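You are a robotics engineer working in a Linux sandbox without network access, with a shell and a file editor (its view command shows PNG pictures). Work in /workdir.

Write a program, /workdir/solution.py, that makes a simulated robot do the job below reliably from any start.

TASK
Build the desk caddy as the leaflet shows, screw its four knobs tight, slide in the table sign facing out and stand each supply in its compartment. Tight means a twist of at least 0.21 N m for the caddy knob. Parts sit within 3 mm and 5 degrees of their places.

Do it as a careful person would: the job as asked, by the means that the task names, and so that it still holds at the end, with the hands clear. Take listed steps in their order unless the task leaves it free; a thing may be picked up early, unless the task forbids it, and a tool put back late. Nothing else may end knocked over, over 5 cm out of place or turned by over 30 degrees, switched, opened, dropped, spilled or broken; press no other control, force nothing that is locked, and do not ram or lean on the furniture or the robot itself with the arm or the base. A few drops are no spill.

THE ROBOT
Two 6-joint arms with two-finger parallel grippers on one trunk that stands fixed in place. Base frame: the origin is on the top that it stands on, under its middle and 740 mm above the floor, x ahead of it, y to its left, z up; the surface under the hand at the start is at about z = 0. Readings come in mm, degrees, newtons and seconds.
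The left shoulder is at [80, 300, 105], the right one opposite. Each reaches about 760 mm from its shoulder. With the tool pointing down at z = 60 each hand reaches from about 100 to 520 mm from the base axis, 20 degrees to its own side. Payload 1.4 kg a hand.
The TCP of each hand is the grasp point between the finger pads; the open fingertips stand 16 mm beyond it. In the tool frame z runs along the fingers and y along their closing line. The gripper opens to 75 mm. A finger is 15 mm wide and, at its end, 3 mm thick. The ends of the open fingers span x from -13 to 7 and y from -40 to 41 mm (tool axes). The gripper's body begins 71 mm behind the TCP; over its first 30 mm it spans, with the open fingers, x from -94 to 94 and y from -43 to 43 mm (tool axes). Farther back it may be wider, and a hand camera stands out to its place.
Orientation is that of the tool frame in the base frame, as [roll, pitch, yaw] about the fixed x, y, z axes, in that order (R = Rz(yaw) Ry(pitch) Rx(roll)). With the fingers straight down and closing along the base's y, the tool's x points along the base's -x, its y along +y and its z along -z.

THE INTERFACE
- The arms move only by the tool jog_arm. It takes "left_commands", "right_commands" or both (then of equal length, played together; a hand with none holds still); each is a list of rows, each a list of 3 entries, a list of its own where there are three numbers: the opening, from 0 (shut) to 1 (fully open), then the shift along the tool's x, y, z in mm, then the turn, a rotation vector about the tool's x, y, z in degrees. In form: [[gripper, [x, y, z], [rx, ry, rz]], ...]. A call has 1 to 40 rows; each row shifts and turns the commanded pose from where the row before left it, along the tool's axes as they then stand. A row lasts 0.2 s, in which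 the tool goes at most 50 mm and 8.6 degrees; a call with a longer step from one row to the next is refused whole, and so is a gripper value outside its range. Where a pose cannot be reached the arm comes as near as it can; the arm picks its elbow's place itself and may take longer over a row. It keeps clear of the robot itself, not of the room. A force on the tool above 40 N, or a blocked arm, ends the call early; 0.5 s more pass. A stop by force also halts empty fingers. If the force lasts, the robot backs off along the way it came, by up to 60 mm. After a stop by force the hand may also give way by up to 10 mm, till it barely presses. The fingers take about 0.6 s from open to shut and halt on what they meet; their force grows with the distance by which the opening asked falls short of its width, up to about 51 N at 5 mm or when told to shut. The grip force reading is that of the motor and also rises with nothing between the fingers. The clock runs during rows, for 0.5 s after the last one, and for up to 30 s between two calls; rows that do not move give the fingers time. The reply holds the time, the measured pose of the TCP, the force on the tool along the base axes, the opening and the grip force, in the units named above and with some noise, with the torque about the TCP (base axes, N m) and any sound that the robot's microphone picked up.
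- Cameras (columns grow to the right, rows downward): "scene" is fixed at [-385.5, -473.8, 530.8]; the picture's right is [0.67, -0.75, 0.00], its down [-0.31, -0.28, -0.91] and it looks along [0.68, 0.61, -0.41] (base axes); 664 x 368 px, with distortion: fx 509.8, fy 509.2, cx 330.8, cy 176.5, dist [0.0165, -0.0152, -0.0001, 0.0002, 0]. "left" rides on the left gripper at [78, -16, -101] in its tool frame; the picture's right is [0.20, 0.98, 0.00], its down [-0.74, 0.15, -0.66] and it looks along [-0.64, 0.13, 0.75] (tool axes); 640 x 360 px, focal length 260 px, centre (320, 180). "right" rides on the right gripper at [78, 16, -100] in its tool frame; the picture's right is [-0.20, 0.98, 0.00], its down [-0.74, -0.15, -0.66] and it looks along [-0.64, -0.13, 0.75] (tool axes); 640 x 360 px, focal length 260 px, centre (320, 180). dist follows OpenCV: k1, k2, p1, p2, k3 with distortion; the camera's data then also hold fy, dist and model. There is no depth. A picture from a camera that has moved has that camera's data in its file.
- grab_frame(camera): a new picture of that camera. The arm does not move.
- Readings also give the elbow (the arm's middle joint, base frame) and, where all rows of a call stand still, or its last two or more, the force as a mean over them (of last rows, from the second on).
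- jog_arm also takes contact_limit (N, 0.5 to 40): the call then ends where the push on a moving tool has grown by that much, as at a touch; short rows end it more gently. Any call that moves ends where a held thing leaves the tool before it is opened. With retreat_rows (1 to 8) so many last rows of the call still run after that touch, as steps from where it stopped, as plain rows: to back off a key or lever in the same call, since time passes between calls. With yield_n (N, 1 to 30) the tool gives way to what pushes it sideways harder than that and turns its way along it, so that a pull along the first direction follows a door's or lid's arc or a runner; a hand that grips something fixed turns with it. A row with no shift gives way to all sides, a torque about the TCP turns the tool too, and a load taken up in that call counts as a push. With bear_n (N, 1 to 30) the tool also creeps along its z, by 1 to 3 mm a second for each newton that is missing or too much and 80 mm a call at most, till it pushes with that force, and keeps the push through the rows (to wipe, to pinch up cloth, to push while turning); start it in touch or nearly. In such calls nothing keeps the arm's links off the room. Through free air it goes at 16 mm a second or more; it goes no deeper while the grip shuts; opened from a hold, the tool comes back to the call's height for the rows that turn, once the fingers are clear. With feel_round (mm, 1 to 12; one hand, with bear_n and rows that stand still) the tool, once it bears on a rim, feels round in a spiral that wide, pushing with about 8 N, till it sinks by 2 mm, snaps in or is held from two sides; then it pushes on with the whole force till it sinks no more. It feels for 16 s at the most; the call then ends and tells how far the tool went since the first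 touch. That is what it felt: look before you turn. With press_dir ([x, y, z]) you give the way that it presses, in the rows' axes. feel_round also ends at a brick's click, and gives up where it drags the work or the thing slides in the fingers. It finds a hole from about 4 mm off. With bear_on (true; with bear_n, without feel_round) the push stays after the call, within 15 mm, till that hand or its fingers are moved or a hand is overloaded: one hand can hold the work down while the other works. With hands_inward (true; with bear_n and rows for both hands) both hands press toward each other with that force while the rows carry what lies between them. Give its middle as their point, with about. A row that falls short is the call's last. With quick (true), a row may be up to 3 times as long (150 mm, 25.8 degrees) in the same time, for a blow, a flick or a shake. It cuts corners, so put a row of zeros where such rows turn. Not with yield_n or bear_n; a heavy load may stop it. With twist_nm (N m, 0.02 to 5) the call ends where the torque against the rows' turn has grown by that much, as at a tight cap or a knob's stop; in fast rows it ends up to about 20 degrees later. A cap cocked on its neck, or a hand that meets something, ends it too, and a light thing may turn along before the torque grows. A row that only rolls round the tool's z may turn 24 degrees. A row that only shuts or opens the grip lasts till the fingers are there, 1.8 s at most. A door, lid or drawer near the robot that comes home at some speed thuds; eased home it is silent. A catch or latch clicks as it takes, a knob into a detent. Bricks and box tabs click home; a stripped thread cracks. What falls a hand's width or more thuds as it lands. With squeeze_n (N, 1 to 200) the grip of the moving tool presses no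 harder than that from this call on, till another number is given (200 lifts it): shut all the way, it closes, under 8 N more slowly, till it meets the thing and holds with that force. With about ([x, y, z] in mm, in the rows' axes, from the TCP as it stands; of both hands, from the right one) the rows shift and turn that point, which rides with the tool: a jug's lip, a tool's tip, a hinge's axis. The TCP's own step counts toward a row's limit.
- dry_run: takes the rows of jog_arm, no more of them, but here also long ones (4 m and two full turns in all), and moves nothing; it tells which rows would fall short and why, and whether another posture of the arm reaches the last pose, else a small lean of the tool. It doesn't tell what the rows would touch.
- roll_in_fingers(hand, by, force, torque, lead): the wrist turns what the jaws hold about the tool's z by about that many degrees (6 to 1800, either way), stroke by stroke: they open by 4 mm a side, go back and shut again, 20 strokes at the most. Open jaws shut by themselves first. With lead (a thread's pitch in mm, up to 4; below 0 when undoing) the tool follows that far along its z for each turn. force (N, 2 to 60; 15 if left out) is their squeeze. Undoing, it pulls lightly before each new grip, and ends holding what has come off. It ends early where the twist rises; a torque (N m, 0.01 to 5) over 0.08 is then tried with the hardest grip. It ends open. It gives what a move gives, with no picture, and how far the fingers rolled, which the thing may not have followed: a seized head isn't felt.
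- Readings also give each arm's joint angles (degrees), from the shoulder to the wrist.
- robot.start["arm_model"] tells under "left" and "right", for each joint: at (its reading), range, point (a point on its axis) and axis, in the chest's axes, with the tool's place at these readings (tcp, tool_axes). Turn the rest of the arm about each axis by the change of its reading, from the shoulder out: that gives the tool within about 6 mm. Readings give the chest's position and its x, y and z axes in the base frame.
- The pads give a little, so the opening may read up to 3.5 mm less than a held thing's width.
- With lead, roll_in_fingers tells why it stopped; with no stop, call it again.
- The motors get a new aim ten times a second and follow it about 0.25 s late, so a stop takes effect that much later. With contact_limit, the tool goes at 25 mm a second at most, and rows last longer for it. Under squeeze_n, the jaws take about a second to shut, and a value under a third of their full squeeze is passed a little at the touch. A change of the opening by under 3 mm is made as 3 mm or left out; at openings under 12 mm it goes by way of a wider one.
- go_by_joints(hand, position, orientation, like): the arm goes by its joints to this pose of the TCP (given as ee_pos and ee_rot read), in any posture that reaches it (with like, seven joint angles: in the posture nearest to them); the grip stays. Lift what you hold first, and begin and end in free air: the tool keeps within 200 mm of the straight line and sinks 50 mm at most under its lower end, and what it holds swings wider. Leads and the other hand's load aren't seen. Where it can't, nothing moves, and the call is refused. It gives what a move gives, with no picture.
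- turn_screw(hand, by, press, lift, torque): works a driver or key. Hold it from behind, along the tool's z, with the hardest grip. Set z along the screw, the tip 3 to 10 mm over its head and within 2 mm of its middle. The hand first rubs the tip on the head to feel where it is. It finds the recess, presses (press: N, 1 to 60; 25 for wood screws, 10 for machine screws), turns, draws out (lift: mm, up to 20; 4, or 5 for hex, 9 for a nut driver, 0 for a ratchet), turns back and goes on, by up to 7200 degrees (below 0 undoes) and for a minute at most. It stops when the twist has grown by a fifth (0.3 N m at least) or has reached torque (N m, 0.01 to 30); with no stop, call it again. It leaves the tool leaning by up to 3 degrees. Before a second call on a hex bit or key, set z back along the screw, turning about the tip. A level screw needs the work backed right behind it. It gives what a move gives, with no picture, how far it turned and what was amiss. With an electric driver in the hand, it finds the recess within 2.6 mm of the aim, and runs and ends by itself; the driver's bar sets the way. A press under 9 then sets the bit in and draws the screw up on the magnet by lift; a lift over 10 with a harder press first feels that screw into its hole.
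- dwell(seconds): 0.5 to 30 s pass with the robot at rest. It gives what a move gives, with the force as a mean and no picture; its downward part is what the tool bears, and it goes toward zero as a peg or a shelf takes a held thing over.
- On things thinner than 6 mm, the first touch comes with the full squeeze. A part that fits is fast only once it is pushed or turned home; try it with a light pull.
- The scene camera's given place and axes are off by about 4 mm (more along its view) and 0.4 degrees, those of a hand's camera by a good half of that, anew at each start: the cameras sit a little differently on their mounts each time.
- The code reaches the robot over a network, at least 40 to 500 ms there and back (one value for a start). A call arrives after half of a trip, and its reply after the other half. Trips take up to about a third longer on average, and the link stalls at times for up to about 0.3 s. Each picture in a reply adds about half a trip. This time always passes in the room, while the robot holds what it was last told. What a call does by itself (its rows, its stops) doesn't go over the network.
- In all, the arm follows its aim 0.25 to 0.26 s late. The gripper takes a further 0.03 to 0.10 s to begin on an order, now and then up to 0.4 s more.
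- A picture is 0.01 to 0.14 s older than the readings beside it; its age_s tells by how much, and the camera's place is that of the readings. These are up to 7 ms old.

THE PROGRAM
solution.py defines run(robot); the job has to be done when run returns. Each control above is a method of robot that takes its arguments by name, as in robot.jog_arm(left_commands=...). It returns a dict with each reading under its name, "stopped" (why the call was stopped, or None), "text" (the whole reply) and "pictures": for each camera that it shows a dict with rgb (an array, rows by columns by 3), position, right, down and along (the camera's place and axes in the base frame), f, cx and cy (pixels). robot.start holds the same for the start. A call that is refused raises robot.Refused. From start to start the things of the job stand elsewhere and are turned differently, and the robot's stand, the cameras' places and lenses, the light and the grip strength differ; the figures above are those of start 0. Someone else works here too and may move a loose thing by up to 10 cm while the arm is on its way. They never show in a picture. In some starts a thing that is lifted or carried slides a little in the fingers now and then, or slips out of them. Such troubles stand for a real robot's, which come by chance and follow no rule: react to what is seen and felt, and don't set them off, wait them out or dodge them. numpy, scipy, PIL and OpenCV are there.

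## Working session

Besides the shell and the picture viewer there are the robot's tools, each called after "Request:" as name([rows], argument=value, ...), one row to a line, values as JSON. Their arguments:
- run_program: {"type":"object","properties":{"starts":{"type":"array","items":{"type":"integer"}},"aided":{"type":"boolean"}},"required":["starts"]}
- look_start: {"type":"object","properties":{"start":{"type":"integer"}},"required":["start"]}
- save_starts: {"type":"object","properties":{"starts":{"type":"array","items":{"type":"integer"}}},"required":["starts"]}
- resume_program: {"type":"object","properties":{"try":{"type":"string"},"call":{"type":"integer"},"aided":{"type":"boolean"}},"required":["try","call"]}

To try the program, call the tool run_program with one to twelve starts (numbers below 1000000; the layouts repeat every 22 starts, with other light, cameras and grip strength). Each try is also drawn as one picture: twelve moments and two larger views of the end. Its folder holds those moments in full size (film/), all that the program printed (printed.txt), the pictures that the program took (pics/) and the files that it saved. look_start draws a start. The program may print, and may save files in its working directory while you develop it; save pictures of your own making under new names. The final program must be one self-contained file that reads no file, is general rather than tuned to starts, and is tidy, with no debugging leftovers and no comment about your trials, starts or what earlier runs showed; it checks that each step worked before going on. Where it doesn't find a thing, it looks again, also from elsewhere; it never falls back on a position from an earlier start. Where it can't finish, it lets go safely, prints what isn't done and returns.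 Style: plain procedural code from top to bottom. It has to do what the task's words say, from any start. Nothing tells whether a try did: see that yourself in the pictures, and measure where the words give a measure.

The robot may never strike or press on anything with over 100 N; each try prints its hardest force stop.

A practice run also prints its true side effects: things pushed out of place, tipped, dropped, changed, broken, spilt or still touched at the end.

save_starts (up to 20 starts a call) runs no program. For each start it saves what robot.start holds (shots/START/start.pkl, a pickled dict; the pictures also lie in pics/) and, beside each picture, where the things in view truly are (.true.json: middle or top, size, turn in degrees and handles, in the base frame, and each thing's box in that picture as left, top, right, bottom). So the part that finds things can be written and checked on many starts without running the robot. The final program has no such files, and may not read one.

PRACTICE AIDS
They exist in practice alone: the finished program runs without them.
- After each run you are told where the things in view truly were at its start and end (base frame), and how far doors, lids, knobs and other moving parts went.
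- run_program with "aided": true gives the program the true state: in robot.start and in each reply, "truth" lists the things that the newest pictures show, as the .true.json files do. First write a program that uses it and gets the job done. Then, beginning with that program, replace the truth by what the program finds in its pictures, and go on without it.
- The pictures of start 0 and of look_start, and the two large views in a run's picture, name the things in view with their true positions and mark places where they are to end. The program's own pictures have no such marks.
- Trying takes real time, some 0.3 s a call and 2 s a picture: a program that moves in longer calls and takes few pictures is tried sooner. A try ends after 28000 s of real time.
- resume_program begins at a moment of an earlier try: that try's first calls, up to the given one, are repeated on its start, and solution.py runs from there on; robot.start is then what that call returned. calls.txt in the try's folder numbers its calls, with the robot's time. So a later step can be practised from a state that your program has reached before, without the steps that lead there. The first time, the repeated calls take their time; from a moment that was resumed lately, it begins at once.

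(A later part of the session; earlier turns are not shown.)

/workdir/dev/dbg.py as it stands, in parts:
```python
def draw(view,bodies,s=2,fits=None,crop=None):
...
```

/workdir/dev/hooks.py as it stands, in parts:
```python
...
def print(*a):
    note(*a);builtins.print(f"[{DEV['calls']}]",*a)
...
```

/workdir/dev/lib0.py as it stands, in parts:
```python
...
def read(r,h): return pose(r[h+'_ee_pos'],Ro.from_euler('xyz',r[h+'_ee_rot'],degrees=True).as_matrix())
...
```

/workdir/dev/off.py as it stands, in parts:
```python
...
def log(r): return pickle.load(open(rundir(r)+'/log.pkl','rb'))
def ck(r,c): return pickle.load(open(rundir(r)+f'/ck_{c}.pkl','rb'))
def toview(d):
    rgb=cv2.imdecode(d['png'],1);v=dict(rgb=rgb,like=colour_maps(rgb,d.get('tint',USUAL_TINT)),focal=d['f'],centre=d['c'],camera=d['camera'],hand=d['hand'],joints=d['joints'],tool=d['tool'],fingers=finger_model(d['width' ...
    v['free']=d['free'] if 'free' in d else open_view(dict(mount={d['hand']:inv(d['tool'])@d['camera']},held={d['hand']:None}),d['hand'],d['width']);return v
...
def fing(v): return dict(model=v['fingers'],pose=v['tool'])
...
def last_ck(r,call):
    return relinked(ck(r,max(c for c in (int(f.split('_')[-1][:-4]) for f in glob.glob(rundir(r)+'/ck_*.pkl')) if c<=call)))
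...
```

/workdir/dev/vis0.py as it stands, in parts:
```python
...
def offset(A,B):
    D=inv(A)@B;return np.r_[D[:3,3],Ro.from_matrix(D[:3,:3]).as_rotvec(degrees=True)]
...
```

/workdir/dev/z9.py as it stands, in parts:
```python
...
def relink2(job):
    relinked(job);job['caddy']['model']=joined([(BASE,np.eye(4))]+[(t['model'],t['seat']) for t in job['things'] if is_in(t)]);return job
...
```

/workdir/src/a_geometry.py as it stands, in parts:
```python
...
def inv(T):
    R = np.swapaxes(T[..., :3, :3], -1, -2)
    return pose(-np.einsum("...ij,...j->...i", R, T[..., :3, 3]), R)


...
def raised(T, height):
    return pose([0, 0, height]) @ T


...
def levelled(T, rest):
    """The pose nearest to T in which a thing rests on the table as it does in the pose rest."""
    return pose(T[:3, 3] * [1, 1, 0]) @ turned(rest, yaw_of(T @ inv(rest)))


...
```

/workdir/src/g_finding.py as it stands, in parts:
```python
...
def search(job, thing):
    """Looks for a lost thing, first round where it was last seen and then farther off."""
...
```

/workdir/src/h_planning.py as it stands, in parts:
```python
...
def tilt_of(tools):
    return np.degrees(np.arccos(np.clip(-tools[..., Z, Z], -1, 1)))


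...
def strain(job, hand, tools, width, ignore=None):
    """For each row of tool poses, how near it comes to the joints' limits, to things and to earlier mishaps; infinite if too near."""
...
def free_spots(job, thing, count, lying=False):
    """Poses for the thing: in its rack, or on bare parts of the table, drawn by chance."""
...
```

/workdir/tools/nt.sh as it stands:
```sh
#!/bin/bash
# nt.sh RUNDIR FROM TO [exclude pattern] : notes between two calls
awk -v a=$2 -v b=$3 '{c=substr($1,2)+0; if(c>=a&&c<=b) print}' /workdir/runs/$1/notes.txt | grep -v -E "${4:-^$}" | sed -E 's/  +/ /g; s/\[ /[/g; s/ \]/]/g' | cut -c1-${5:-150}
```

View /workdir/v/v1.png

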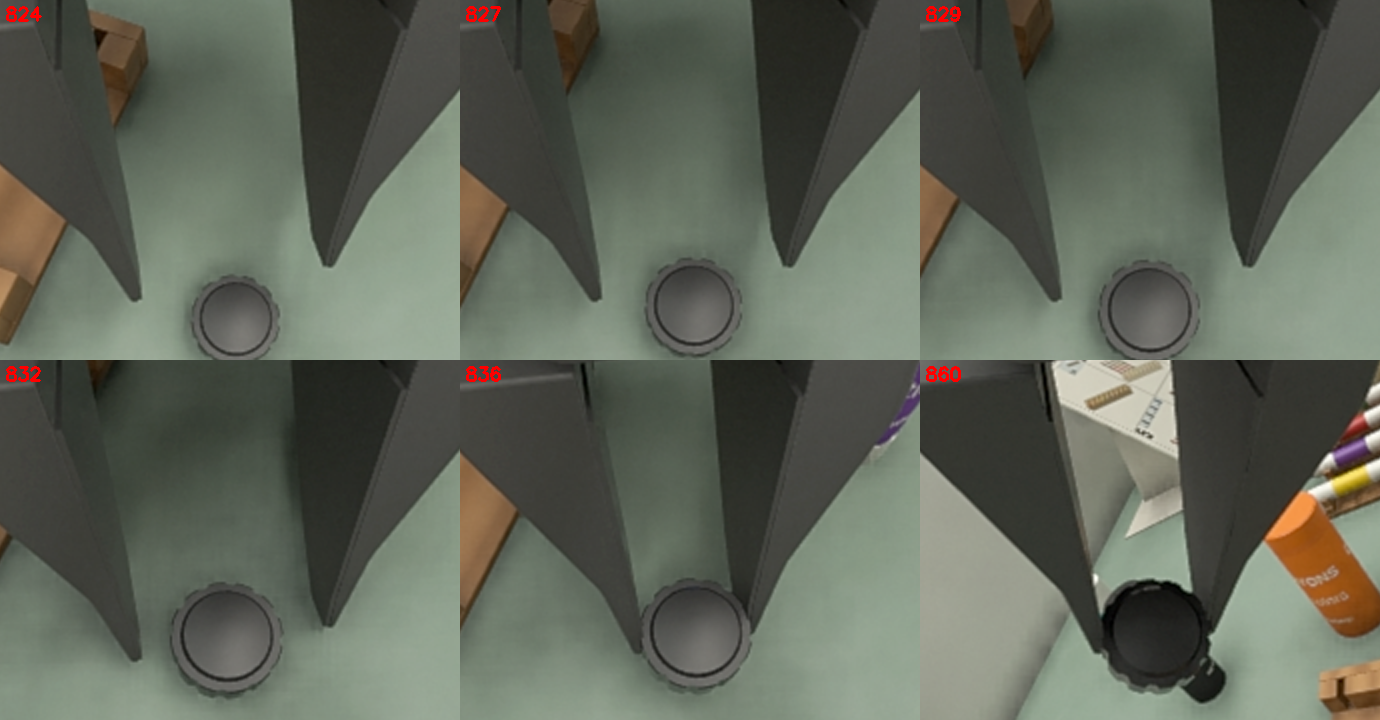

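```bash
cd /workdir && sed -n 20,150p src/a_geometry.py | grep -A7 -E "^def (joint_room|turned|is_near|levelled|raised|between)"; python3 - <<'E'
exec(open('/workdir/dev/z9.py').read())
job=relink2(ck('064_start1022',836));t=job['held']['right'];h='right'
print(t['grip'],tilt_of(inv(t['grip'])))
spots=free_spots(job,t,300);print(len(spots))
for up in (0,4,8,12):
    tools=raised(spots,up)@inv(t['grip']);c=strain(job,h,np.stack([tools,raised(tools,40)],1),40);print(up,np.isfinite(c).sum(),c.min())
E
bash tools/nt.sh 064_start535 620 870 "lag|signs|line up|locate caddy|reach miss|settle" 120 | awk 'NR<45 || /Trouble|choice/'
```

```text
def raised(T, height):
    return pose([0, 0, height]) @ T


def turned(T, degrees):
    """T turned about the vertical through its origin."""
    return pose(T[..., :3, 3], spin(Z, np.array(degrees, float)) @ T[..., :3, :3])


def yaw_of(T):
    return np.degrees(np.arctan2(T[1, 0], T[0, 0]))

--
def levelled(T, rest):
    """The pose nearest to T in which a thing rests on the table as it does in the pose rest."""
    return pose(T[:3, 3] * [1, 1, 0]) @ turned(rest, yaw_of(T @ inv(rest)))


def wrap(degrees, period=360):
    return (degrees + period / 2) % period - period / 2

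--
def is_near(a, b, limit):
    """Whether two poses differ by less than this many millimetres and degrees."""
    return np.abs(offset(a, b)).max() < limit


def nudge(T, step):
    """T moved in its own axes by three shifts and a rotation vector."""
    return T @ pose(step[:3], Rotation.from_rotvec(step[3:], degrees=True).as_matrix())
--
def between(A, B, count):
    """Poses on the straight way from A to B, without A."""
    return np.array([nudge(A, offset(A, B) * k / count) for k in range(1, count + 1)])


def ramp(x, zero, one):
    return np.clip((x - zero) / (one - zero), 0, 1)

--
def joint_room(q):
    """Degrees left to the nearest joint limit."""
    return np.nan_to_num(np.minimum(q - LOWEST, HIGHEST - q).min(-1), nan=-999)


[[ 0.4  -0.68  0.62 -2.18]
 [-0.87 -0.5   0.01 -0.43]
 [ 0.3  -0.54 -0.79 19.82]
 [ 0.    0.    0.    1.  ]] 38.027291483421756
300
0 0 inf
4 33 0.9269698805033526
8 34 0.7605458296684351
12 33 0.7605458296684351
[620 994s] lower -3.0 [-0.91 1.09 2.55 0.15 0.04 0.07] [2.6, 0.3, 7.1]
[621 997s] jiggle [-1. 1.22 2.7 0.44 -0.07 -0.03]
[622 1000s] jiggle [-1. 1.22 2.6 0.44 -0.07 -0.03]
[623 1002s] jiggle [-1.42 0.22 2.69 0.45 0.02 -0.02]
[624 1007s] lower 74 [-1.19 -0.23 73.7 -0.14 0.34 -0.02] [0.1, 0.3, -2.6]
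[626 1010s] in hand lower divider 0.72 0.72 [-0.03 0.22 -0.49 -0.2 -0.8 0.09] [-1.44 0.55 -1.05 0.02 -1.3 0.08]
[627 1013s] corners -2.41 [0.9 0.82] [-3.35 4.7] [4.5, 1.0, 6.4]
[628 1015s] corners 1.2 [0.22 0.25] [-6.95 -6.25] [3.7, 1.4, 2.8]
[629 1017s] corners -0.82 [0.34 0.38] [-9.27 -8.72] [4.5, 1.9, 1.9]
[630 1018s] lower 44.17 [-1.1 1.46 44.05 0.19 0.1 0.07] [1.6, -0.8, 1.2]
[631 1020s] lower 35.33 [-0.83 1.62 35.43 -0.01 0.11 0.07] [0.8, -0.4, 1.1]
[632 1022s] lower 26.5 [-1.11 1.57 26.56 0.09 0.11 0.07] [0.7, -2.3, 1.9]
[633 1023s] lower 17.67 [-0.95 1.42 17.58 0.08 0.01 0.07] [1.0, -0.9, 2.9]
[634 1025s] lower 8.83 [-0.93 1.59 9.29 0.08 0.01 0.07] [0.3, -0.9, 1.5]
[635 1026s] lower -3.0 [-1.18 1.68 4.7 0.09 0.11 0.07] [3.2, 0.1, 7.8]
[636 1029s] jiggle [-1.26 1.62 4.87 0.48 -0.11 0.06]
[637 1032s] jiggle [-1.33 1.41 4.69 0.68 -0.02 0.07]
[638 1034s] jiggle [-1.46 1.36 4.74 0.38 -0.01 0.17]
[639 1039s] lower 74 [-1.47 -0.4 72.41 0.09 0.1 -0.03] [-1.1, 0.7, -2.5]
[641 1042s] in hand lower divider 0.71 0.71 [-0. 0.18 -0.03 -0.21 -0.7 -0.06] [-1.45 0.53 -0.71 -0.02 -1.28 -0.04]
[643 1045s] in hand lower divider 0.71 0.71 [-0.07 0.21 -0.2 -0.15 -0.42 0.01] [-1.51 0.56 -0.92 0.04 -1.09 0.01]
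[645 1048s] in hand lower divider 0.72 0.72 [-0.08 0.03 -0.2 -0.01 0.05 0.01] [-1.52 0.56 -0.92 0.03 -1.03 0.01]
[646 1051s] corners -0.78 [-0.15 -0.39] [-5.38 2.24] [1.2, 0.7, 1.8]
[647 1053s] corners 1.04 [-0.01 -0.54] [-7.02 -5.85] [-3.4, -2.2, -1.5]
[648 1055s] corners -0.6 [0.11 -0.06] [-10.26 -9.4] [-1.6, -0.8, 0.4]
[649 1057s] lower 44.17 [0.56 -0.54 45.56 0.03 -0.38 -0.09] [-0.6, 1.1, 0.7]
[650 1058s] lower 35.33 [-0.97 -0.18 35.67 0.14 -0.28 0.11] [0.9, 0.6, 0.9]
[651 1060s] lower 26.5 [-0.63 -0.26 26.87 0.04 -0.28 0.01] [0.5, 0.6, 1.3]
[652 1061s] lower 17.67 [-0.41 -0.45 18.09 0.04 -0.28 0.01] [0.7, 0.0, 1.8]
[653 1063s] lower 8.83 [-0.76 -0.18 9.12 0.14 -0.28 0.01] [0.2, -0.3, 1.9]
[654 1064s] lower -3.0 [-0.67 0.07 4.64 0.14 -0.28 0.01] [3.5, 0.9, 9.0]
[655 1067s] jiggle [-0.58 0.13 4.83 0.74 -0.21 -0.19]
[656 1070s] jiggle [-0.71 0.16 4.83 0.74 -0.21 -0.09]
[657 1072s] jiggle [-0.63 0.2 4.83 0.85 -0.12 0.02]
[658 1077s] lower 74 [-0.16 -1.21 73.81 0.07 0.41 -0.16] [0.0, -0.7, -2.4]
[660 1080s] in hand lower divider 0.79 0.79 [-0.12 -0.06 -0.18 -0.01 -0.03 -0.07] [-1.56 0.5 -1.1 0.02 -1.11 -0.06]
[662 1083s] in hand lower divider 0.79 0.79 [0.01 -0.05 -0.17 0. -0.08 -0.05] [-1.5 0.5 -1.09 0.02 -1.19 -0.05]
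[664 1086s] in hand lower divider 0.75 0.75 [0.06 -0. -0.24 0.02 -0.11 0.07] [-1.45 0.53 -1.15 0.05 -1.22 0.04]
[665 1089s] corners -2.72 [0.94 0.82] [-4.95 3.16] [2.7, 0.6, 2.6]
[666 1091s] corners 0.86 [0.34 0.14] [-6.74 -5.48] [3.5, 1.4, 0.2]
[667 1093s] corners -0.79 [-0.04 -0.06] [-10.6 -9.47] [2.6, 1.4, -0.3]
[668 1094s] lower 44.17 [0.21 0.92 44.4 0.14 0.53 0.1] [1.1, -0.7, 2.3]
[669 1096s] lower 35.33 [-0.17 0.77 36.41 0.14 0.53 0.1] [1.2, -0.1, 1.9]
[670 1098s] lower 26.5 [0.09 0.95 27.23 0.14 0.53 0.1] [0.8, -0.7, 1.3]
[712 1186s] Trouble: the lower divider does not go in
[713 1188s] choice building_plans build right lower divider 1.95 [0. 0. 10.] 180.0
[819 1404s] Trouble: the lower divider does not go in
[820 1406s] choice building_plans relay right lower divider 3.61 [256.65 -306.93 5.] 89.73
[834 1432s] Trouble: the lower divider does not go back into its rack
[835 1435s] choice building_plans relay right lower divider 3.8 [256.02 -302.04 5.] -90.27
[848 1462s] Trouble: the lower divider does not go back into its rack
[849 1465s] choice building_plans relay right lower divider 1.24 [258.14 -302.97 5.] -90.27
[861 1486s] Trouble: the lower divider does not go back into its rack
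[862 1488s] choice building_plans build right lower divider 10.76 [0. 0. 10.] 0.0
```

```bash
cd /workdir && grep -E "lower -3.0|seated|choice" runs/064_start535/notes.txt | sed -E 's/  +/ /g' | awk '{c=substr($1,2)+0; if(c>380&&c<990) print}' | cut -c1-110; cat > dev/z35.py <<'E'
exec(open('/workdir/dev/z9.py').read())
r=sys.argv[1];calls=[int(c) for c in sys.argv[2].split(',')];L=log(r);allv=[l for l in L if l[0]=='view'];ims=[]
for c in calls:
    i=min(range(len(allv)),key=lambda a:abs(allv[a][1]-c));v=toview(allv[i][2]);job=relink2(last_ck(r,c));nxt=allv[i+1][2]['things']
    B=[dict(job['caddy'],pose=nxt[0]['pose'])]+[dict(t,pose=v['tool']@n['grip']) for t,n in zip(job['things'],nxt) if n['state']=='held']+[fing(v)]
    print(allv[i][1],v['hand'],nxt[0]['pose'][:3,3],offset(levelled(nxt[0]['pose'],np.eye(4)),nxt[0]['pose']))
    im=draw(v,B,s=2.5,crop=(320,230,140,130));cv2.putText(im,str(allv[i][1]),(5,20),0,.6,(0,0,255),2);ims.append(im)
cv2.imwrite('/workdir/v/v1.png',np.hstack(ims))
E
python3 dev/z35.py 064_start535 645,875
```

```text
[402 644s] lower -3.0 [ 0.87 -0.69 -0.22 0.24 0.14 -0.06] [2.6, 1.3, 6.5]
[406 648s] seated blue wall 0.96 0.81 [-0.16 -0.13 -0.73 -0.45 0.22 -0.42]
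[406 648s] choice building_plans slide_caddy right post 15.0 [ 259.29 -131.2 -0.12] 60.0
[419 671s] choice building_plans build left yellow wall 30.0 [54. -0. 10.] 90.0
[428 684s] choice building_plans build right yellow wall 20.0 [54. -0. 10.] -90.0
[434 694s] choice building_plans build left yellow wall 30.0 [54. -0. 10.] 90.0
[443 708s] choice building_plans build left yellow wall 30.0 [54. -0. 10.] 90.0
[450 714s] choice building_plans build right yellow wall 20.0 [54. -0. 10.] -90.0
[456 725s] choice building_plans build left yellow wall 30.0 [54. -0. 10.] 90.0
[467 741s] choice building_plans build right yellow wall 20.0 [54. -0. 10.] -90.0
[473 751s] choice building_plans build left yellow wall 30.0 [54. -0. 10.] 90.0
[482 765s] choice building_plans build right yellow wall 20.0 [54. -0. 10.] -90.0
[488 776s] choice building_plans build left yellow wall 30.0 [54. -0. 10.] 90.0
[521 830s] lower -3.0 [-1.14 -0.94 2.3 -0.14 -0.97 -0.04] [-0.1, -0.9, 1.3]
[526 837s] seated yellow wall 0.91 0.97 [-0.08 -0.42 -0.09 -0.31 -0.07 0.31]
[526 837s] choice building_plans slide_caddy right post 15.0 [ 258.79 -130.02 -0.1 ] 152.94
[543 868s] choice building_plans build right green wall 20.0 [ 0. 54. 10.] 180.0
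[572 912s] lower -3.0 [ 0.83 -0.43 -0.55 -0.06 0.66 0.13] [0.2, 1.3, 4.3]
[576 917s] seated green wall 1.0 0.83 [ 0.23 -1.41 0.96 -0.75 1.19 -0.02]
[576 917s] choice building_plans build right lower divider 0.0 [ 0. 0. 10.] 0.0
[603 959s] lower -3.0 [-0.87 1.18 2.45 0.16 -0.11 0.27] [1.4, -0.3, 6.1]
[620 994s] lower -3.0 [-0.91 1.09 2.55 0.15 0.04 0.07] [2.6, 0.3, 7.1]
[635 1026s] lower -3.0 [-1.18 1.68 4.7 0.09 0.11 0.07] [3.2, 0.1, 7.8]
[654 1064s] lower -3.0 [-0.67 0.07 4.64 0.14 -0.28 0.01] [3.5, 0.9, 9.0]
[673 1102s] lower -3.0 [0.15 1.05 4.88 0.14 0.53 0. ] [1.5, -0.1, 6.8]
[699 1155s] lower -3.0 [-0.5 2.08 4.76 0.15 0.16 0.04] [1.9, -0.8, 8.3]
[713 1188s] choice building_plans build right lower divider 1.95 [ 0. 0. 10.] 180.0
[732 1222s] lower -3.0 [ 0.04 -0.25 4.7 0. 0.23 0.05] [2.0, 2.1, 9.4]
[758 1275s] lower -3.0 [-0.21 -0.2 4.43 -0.34 0.37 -0.33] [0.0, 2.1, 9.9]
[780 1321s] lower -3.0 [ 0.83 -0.45 4.39 0.14 0.32 -0.12] [2.6, 2.1, 9.2]
[808 1378s] lower -3.0 [ 0.75 -0.14 4.62 -0.06 0.47 0.11] [1.3, 1.6, 9.6]
[820 1406s] choice building_plans relay right lower divider 3.61 [ 256.65 -306.93 5. ] 89.73
[831 1425s] lower -3.0 [ 2.85 -0.22 10.38 -0.4 -0.15 -0.03] [-0.3, 4.0, 23.5]
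[835 1435s] choice building_plans relay right lower divider 3.8 [ 256.02 -302.04 5. ] -90.27
[849 1465s] choice building_plans relay right lower divider 1.24 [ 258.14 -302.97 5. ] -90.27
[862 1488s] choice building_plans build right lower divider 10.76 [ 0. 0. 10.] 0.0
[879 1517s] lower -3.0 [-1.3 1.66 2.14 0.24 -0.23 -0.08] [0.6, 0.4, 4.9]
[898 1554s] lower -3.0 [-1.42 1.3 1.83 0.06 -0.1 -0.15] [1.3, 2.6, 6.9]
[902 1558s] seated lower divider 0.98 0.59 [-0.25 0.26 -0.32 0.37 -0.42 -0.11]
[902 1558s] choice building_plans build right upper divider 10.0 [ 0. 0. 10.] -90.0
[961 1662s] lower -3.0 [0.92 0.24 1.69 0.31 0.24 0.2 ] [1.4, 0.4, 6.9]
[965 1666s] seated upper divider 0.99 0.6 [-0.12 0.31 -0.08 -0.18 0.15 0.1 ]
[965 1666s] choice building_plans build right knob 0.0 [ 54. -54. 72.6] -90.0
645 right [ 255.68 -129.66   -0.38] [ 0.    0.   -0.38 -0.1  -0.32 -0.  ]
870 right [ 256.73 -129.12   -0.66] [ 0.   -0.   -0.66  0.03 -0.6   0.  ]
```

View /workdir/v/v1.png

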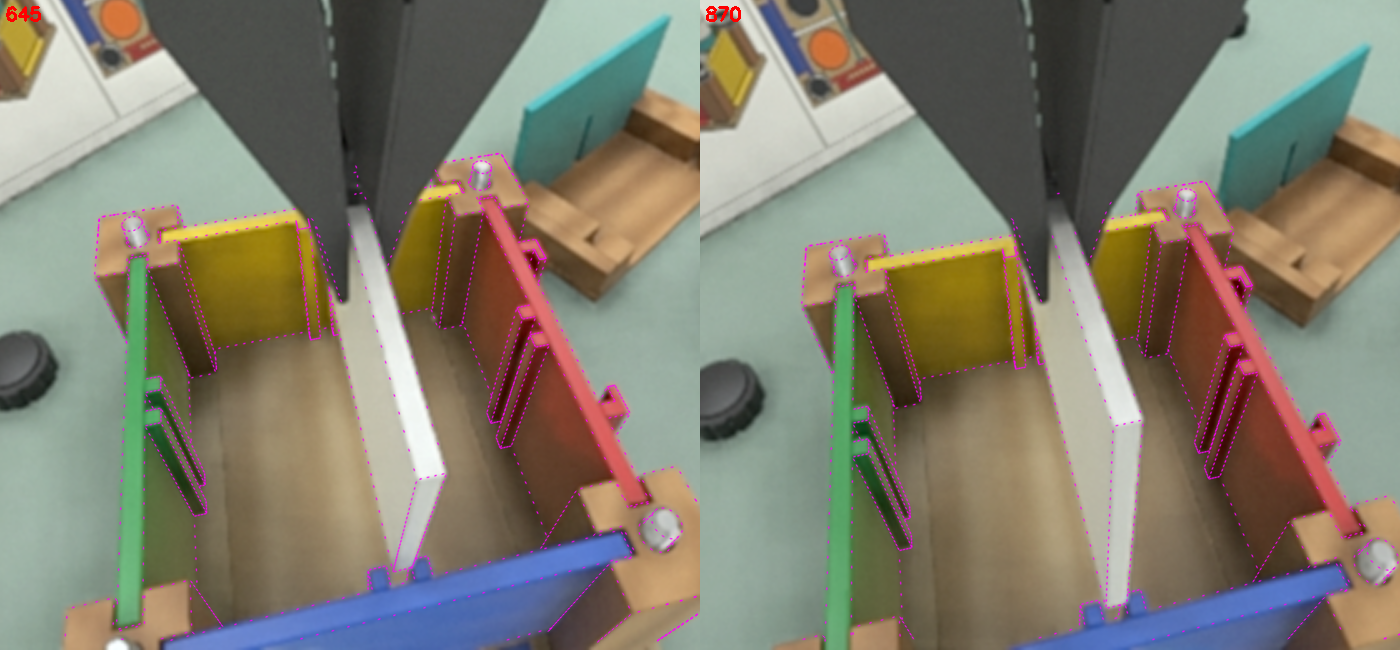

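```bash
cd /workdir && bash tools/nt.sh 064_start535 419 505 "lag|line up|locate caddy|reach miss|settle|CHECK|direct" 110 | head -64; python3 - <<'E'
import glob,re,collections
import numpy as np
C=collections.defaultdict(list)
for f in sorted(glob.glob('/workdir/runs/0[56]*/notes.txt')):
    first=last=None
    for l in open(f):
        if 'over the seat' in l: first=last=None
        m=re.search(r'(lower -3.0|lower 1.0|jiggle) \[([^\]]*)\]',l)
        if m:
            last=float(m.group(2).split()[2])
            if first is None and 'lower' in l: first=last
        m=re.search(r'seated ([a-z ]+) [\d.]+ [\d.]+ \[([^\]]*)\]',l)
        if m and first is not None: C[m.group(1).split()[-1]].append((first,last,float(m.group(2).split()[2])));first=None
for n in ('post','wall','divider','sign'):
    v=np.array(C[n]);print(n,len(v),np.percentile(v,[1,50,90,97,100],axis=0).T.round(1).tolist());print('   ',v[v[:,1]>2.2+4*(n=='sign')].tolist()[:14])
E
```

```text
[419 671s] choice building_plans build left yellow wall 30.0 [54. -0. 10.] 90.0
[424 679s] signs [0. -1.43] [-0.55 -1.75]
[424 679s] locate yellow wall 0.92 0.93 [1.39 1.37 -1.59 -0.42 -0.73 -0.35]
[427 682s] signs [-3. 0.] [-0.55 -3.18]
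[427 682s] locate yellow wall 0.77 0.84 [0.76 0.3 -0.54 0.41 0.26 -179.9]
[428 684s] choice building_plans build right yellow wall 20.0 [54. -0. 10.] -90.0
[433 693s] signs [-2.55 0.] [-3.18 -3.55]
[433 693s] locate yellow wall 0.98 0.95 [7.79 0.88 -0.27 2.92 -0.42 -179.18]
[434 694s] choice building_plans build left yellow wall 30.0 [54. -0. 10.] 90.0
[439 703s] signs [0. -1.24] [-3.55 -5.73]
[439 703s] locate yellow wall 0.94 0.93 [8. 0.63 0.69 -0.25 -1.72 -0.93]
[442 706s] signs [-2.8 0.] [-3.55 -6.97]
[442 706s] locate yellow wall 0.73 0.88 [3.49 0.86 -3.6 -0.26 1.27 -0.33]
[443 708s] choice building_plans build left yellow wall 30.0 [54. -0. 10.] 90.0
[446 710s] signs [0. -1.95] [-6.35 -6.97]
[446 710s] locate yellow wall 0.91 0.92 [-1.97 -0.52 3.12 0.22 -1.59 0.13]
[449 712s] signs [-2.66 0.] [-6.35 -8.92]
[449 712s] locate yellow wall 0.76 0.84 [0.56 1.28 -0.21 -0.57 1.44 -179.36]
[450 714s] choice building_plans build right yellow wall 20.0 [54. -0. 10.] -90.0
[455 723s] signs [-2.57 0.] [-8.92 -9.02]
[455 723s] locate yellow wall 0.92 0.95 [9.11 2.63 1.2 1.88 0.88 -179.54]
[456 725s] choice building_plans build left yellow wall 30.0 [54. -0. 10.] 90.0
[461 734s] signs [0. -0.97] [-9.02 -11.49]
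[461 734s] locate yellow wall 0.91 0.91 [6.54 0.65 -0.07 -0.52 -1.13 -0.91]
[464 736s] signs [-2.09 0.] [-9.02 -12.46]
[464 736s] locate yellow wall 0.72 0.86 [3.16 0.75 -3.37 -0.18 0.86 -0.25]
[466 739s] signs [-2.83 0.] [-11.11 -12.46]
[466 739s] locate yellow wall 0.79 0.82 [0.33 0.96 1.94 1.73 1.6 -179.48]
[467 741s] choice building_plans build right yellow wall 20.0 [54. -0. 10.] -90.0
[472 750s] signs [-2.55 0.] [-12.46 -13.93]
[472 750s] locate yellow wall 0.94 0.94 [7.94 2.59 3.07 2.45 0.75 -179.52]
[473 751s] choice building_plans build left yellow wall 30.0 [54. -0. 10.] 90.0
[478 760s] signs [0. -1.33] [-13.93 -15.01]
[478 760s] locate yellow wall 0.9 0.92 [2.78 0.91 -0.57 -0.28 -1.22 -0.59]
[481 763s] signs [-3. 0.] [-13.93 -16.34]
[481 763s] locate yellow wall 0.79 0.87 [3.05 1.23 -1.41 0.23 0.84 -179.92]
[482 765s] choice building_plans build right yellow wall 20.0 [54. -0. 10.] -90.0
[487 774s] signs [-2.38 0.] [-16.34 -16.93]
[487 774s] locate yellow wall 0.96 0.96 [9.4 1.66 -0.25 2.57 0.27 -179.11]
[488 776s] choice building_plans build left yellow wall 30.0 [54. -0. 10.] 90.0
[493 784s] signs [0. -1.87] [-16.93 -18.72]
[493 784s] locate yellow wall 0.95 0.9 [6.64 0.29 1.86 -0.24 -1.53 -1.11]
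[496 787s] signs [-0.02 0.] [-16.93 -20.59]
[496 787s] locate yellow wall 0.9 0.81 [0.47 0.3 -0.85 -0.18 -0.04 0.16]
[498 790s] signs [-0.98 0.] [-16.95 -20.59]
[498 790s] locate yellow wall 0.83 0.7 [-1.39 0.31 0.8 0.09 -0. 0.1]
[498 790s] at grasp [0.28 -1.51 2.03 0.01 0.08 0.08]
[499 792s] width 8.3 8.8
[502 795s] in hand yellow wall 0.76 0.76 [1.83 -0.07 -0.16 -0.55 0.52 -0.01] [1.83 -0.07 -0.16 -0.55 0.52 -0.0
[505 800s] in hand yellow wall 0.69 0.69 [0.11 -0.12 0.66 0.31 -0.46 0.02] [1.94 -0.19 0.49 -0.24 0.06 0.01]
post 219 [[-2.2, -0.1, 1.6, 2.2, 3.6], [-2.2, -0.1, 1.4, 1.7, 1.8], [-2.9, -0.4, 1.6, 2.6, 2.9]]
    []
wall 214 [[-2.2, -1.0, -0.2, 0.4, 2.3], [-2.2, -1.0, -0.2, 0.4, 1.3], [-1.6, -0.5, 0.8, 1.2, 1.9]]
    []
divider 103 [[-2.6, -1.1, -0.0, 1.6, 6.4], [-2.6, -1.1, -0.0, 1.6, 2.6], [-2.3, -0.5, 0.4, 1.1, 2.7]]
    [[6.4, 2.6, 0.04]]
sign 47 [[-0.4, 1.6, 3.0, 3.4, 7.0], [-0.4, 1.6, 3.0, 3.4, 4.3], [-1.3, 0.2, 0.8, 0.9, 1.0]]
    []
```

```bash
cd /workdir && ls src tools dev && wc -l src/*.py && cat tools/ed.py && cat src/z_main.py
```

```text
dev:
bench.py
cal.pkl
dbg.py
drives.pkl
e1.py
e2.py
e3.py
e4.py
e5.py
e6.py
f1.py
fr1.py
fr2.py
g1.py
g2.py
g3.py
g4.py
g5.py
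g6.py
g7.py
g8.py
g9.py
hooks.py
job1.pkl
job17.pkl
job3.pkl
job8.pkl
k1.py
lay.py
lib0.py
m1.py
m2.py
m3.py
m4.py
m5.py
m6.py
map.py
models0.py
off.py
p1.py
r1.py
r2.py
r3.py
r4.py
replay.py
s1.py
s2.py
s3.py
sc.pkl
sc1.py
sc10.py
sc2.pkl
sc2.py
sc3.py
sc4.py
sc5.py
sc6.py
sc7.py
sc8.py
sc9.py
scfit.pkl
sim.py
stub0.py
t1.py
t10.py
t11.py
t12.py
t13.py
t14.py
t15.py
t16.py
t17.py
t18.py
t2.py
t3.py
t4.py
t5.py
t6.py
t7.py
t8.py
t9.py
txt.py
u1.py
u10.py
u11.py
u12.py
u2.py
u3.py
u4.py
u5.py
u6.py
u7.py
u8.py
u9.py
v1.py
v2.py
v3.py
v4.py
v5.py
v6.py
v7.py
v8.py
v9.py
vis0.py
w1.py
w10.py
w2.py
w3.py
w4.py
w5.py
w6.py
w7.py
w8.py
w9.py
x1.py
x10.py
x11.py
x2.py
x3.py
x4.py
x5.py
x6.py
x7.py
x8.py
x9.py
y1.py
y10.py
y11.py
y12.py
y13.py
y14.py
y15.py
y16.py
y17.py
y18.py
y19.py
y2.py
y20.py
y21.py
y3.py
y4.py
y5.py
y6.py
y7.py
y8.py
y8b.py
y9.py
z1.py
z10.py
z11.py
z12.py
z13.py
z14.py
z2.py
z20.py
z21.py
z22.py
z3.py
z30.py
z31.py
z32.py
z33.py
z34.py
z35.py
z4.py
z5.py
z6.py
z7.py
z8.py
z9.py

src:
a_geometry.py
b_models.py
bb_kinds.py
c_vision.py
d_motion.py
e_looking.py
f_survey.py
g_finding.py
h_planning.py
i_skills.py
z_main.py

tools:
build.py
crop.py
ed.py
ends.py
ev.sh
kin0.py
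mont.py
nt.sh
plot.py
pr.sh
show.py
   150 src/a_geometry.py
   104 src/b_models.py
   119 src/bb_kinds.py
   239 src/c_vision.py
   385 src/d_motion.py
   350 src/e_looking.py
    77 src/f_survey.py
   195 src/g_finding.py
   335 src/h_planning.py
   411 src/i_skills.py
   112 src/z_main.py
  2477 total
def sub(f,a,b):
    f='/workdir/src/'+f;s=open(f).read();assert s.count(a)==1,(f,s.count(a),a[:70]);open(f,'w').write(s.replace(a,b))
def cut(f,a,b,new):
    f='/workdir/src/'+f;s=open(f).read();i=s.index(a);j=s.index(b,i) if b else len(s);open(f,'w').write(s[:i]+new+s[j:])
A,B,K,C,D,L,F,G,P,S,M='a_geometry.py b_models.py bb_kinds.py c_vision.py d_motion.py e_looking.py f_survey.py g_finding.py h_planning.py i_skills.py z_main.py'.split()
# ---------------------------------------------------------------- the job

def new_job(robot):
    caddy = dict(name="caddy", model=BASE, rest=np.eye(4), signs=np.zeros(1), rack=False, margin=0, state="lost")
    job = {"robot": robot, "reading": robot.start, "random": np.random.default_rng(0), "troubles": 0,
           "caddy": caddy, "things": [caddy] + [dict(kind, state="lost", missing=False) for kind in KINDS for _ in range(kind["count"])],
           "racks": [], "hands": list(SIDE), "at work": None, "held": dict.fromkeys(SIDE),
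           "error": dict.fromkeys(SIDE, arm_error(0 * USUAL_ERRORS)), "tint": dict.fromkeys(SIDE, USUAL_TINT),
           "opening": dict.fromkeys(SIDE, 75), "lead": dict.fromkeys(SIDE, np.zeros(6)), "aim known": dict.fromkeys(SIDE, False),
           "failed at": {hand: [] for hand in SIDE}, "aim": {}, "mount": {}}
    for hand in SIDE:
        picture = robot.start["pictures"][hand]
        axes = Rotation.from_matrix(np.array([picture["right"], picture["down"], picture["along"]]).T).as_matrix()
        job["mount"][hand] = inv(read_pose(robot.start, hand)) @ pose(picture["position"], axes)
        job["aim"][hand] = motor_joints(job, hand)
    return job


def attempt(job, action, *arguments):
    """Runs an action and recovers from a mishap; tells whether it went without one."""
    try:
        action(job, *arguments)
        return True
    except (RuntimeError, job["robot"].Refused) as trouble:
        print("Trouble:", trouble)
        if action is not recover:
            attempt(job, recover)
        return False


def recover(job):
    """After a mishap, notes whether the hand still has its thing, lets go of anything else and lifts the hand clear."""
    hand = job["at work"]
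    if hand:
        job["failed at"][hand].append(job["aim"][hand])
        thing, width = job["held"][hand], job["reading"][hand + "_gripper_width"]
        if thing and width < max(1.2, thing["thickness"] - 5):
            job["held"][hand], thing["state"] = None, "lost"
        elif thing and thing["state"] == "threaded":
            job["held"][hand] = None
            build_in(job, thing, thing["seat"], "started")
        if not job["held"][hand] and job["opening"][hand] == 0 and width > 1.2:
            set_opening(job, hand, width + WAY_OUT, rest=3)
        start = true_pose(job, hand, job["aim"][hand])
        path = straight_path(job, hand, start, raised(start, np.clip(150 - start[Z, 3], 5, 70)), 10)
        drive(job, hand, path[np.minimum.accumulate(joint_room(path)) > 1])


def advance(job, things):
    """Does the next action toward building in one of these things; a lost one is looked for at once and again at last."""
    for thing in [job["caddy"]] + things:
        if thing["state"] == "lost" and (thing is job["caddy"] or not thing["missing"] or all(t["missing"] for t in things)):
            thing["missing"] = True
            search(job, thing)
        thing["missing"] = thing["state"] == "lost"
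    for thing in pushed_aside(job):
        thing["state"] = "lost"
        search(job, thing)
    action, plan = choose(job, [t for t in things if t["state"] != "lost"])
    action(job, *plan)


def build_one(job, things):
    """Builds in one of these things, trying again after mishaps; tells whether that worked."""
    job["troubles"] = 0
    forget_failures(job)
    for _ in range(60):
        checkpoint(job, "before " + things[0]["name"])
        job["troubles"] += not attempt(job, advance, things)
        if any(t["state"] == "built" for t in things):
            return True
        if job["troubles"] > 8:
            break
    return False


def do_step(job, kinds):
    """Builds in all things of these kinds; tells whether they are all in."""
    names = [kind["name"] for kind in kinds]
    while True:
        left = [t for t in job["things"] if t["name"] in names and t["state"] != "built"]
        if not left or not build_one(job, left):
            return not left


def put_away(job, hand):
    """Sets down what the hand still holds."""
    spots = free_spots(job, job["held"][hand], 300)
    tools = spots @ inv(job["held"][hand]["grip"])
    set_down(job, hand, spots[strain(job, hand, np.stack([tools, raised(tools, 50)], 1), 50).argmin()])


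def finish_job(job):
    """Frees and parks the hands; a plate that does not go back into its rack is left on the table."""
    for hand in sorted(SIDE, key=lambda hand: hand != job["at work"]):
        for tries in range(4):
            if job["held"][hand]:
                if tries > 1:
                    job["held"][hand].update(rack=False, rests=[np.eye(4)])
                attempt(job, put_away, hand)
        any(attempt(job, park, hand) for _ in range(2))
    left = [t["name"] for t in job["things"][1:] if t["state"] != "built"]
    print("Not done: " + ", ".join(left) if left else "The caddy is built and filled.")


def run(robot):
    job = new_job(robot)
    if any(attempt(job, survey) for _ in range(3)):
        for kinds in STEPS:
            if not do_step(job, kinds):
                break
    finish_job(job)
```

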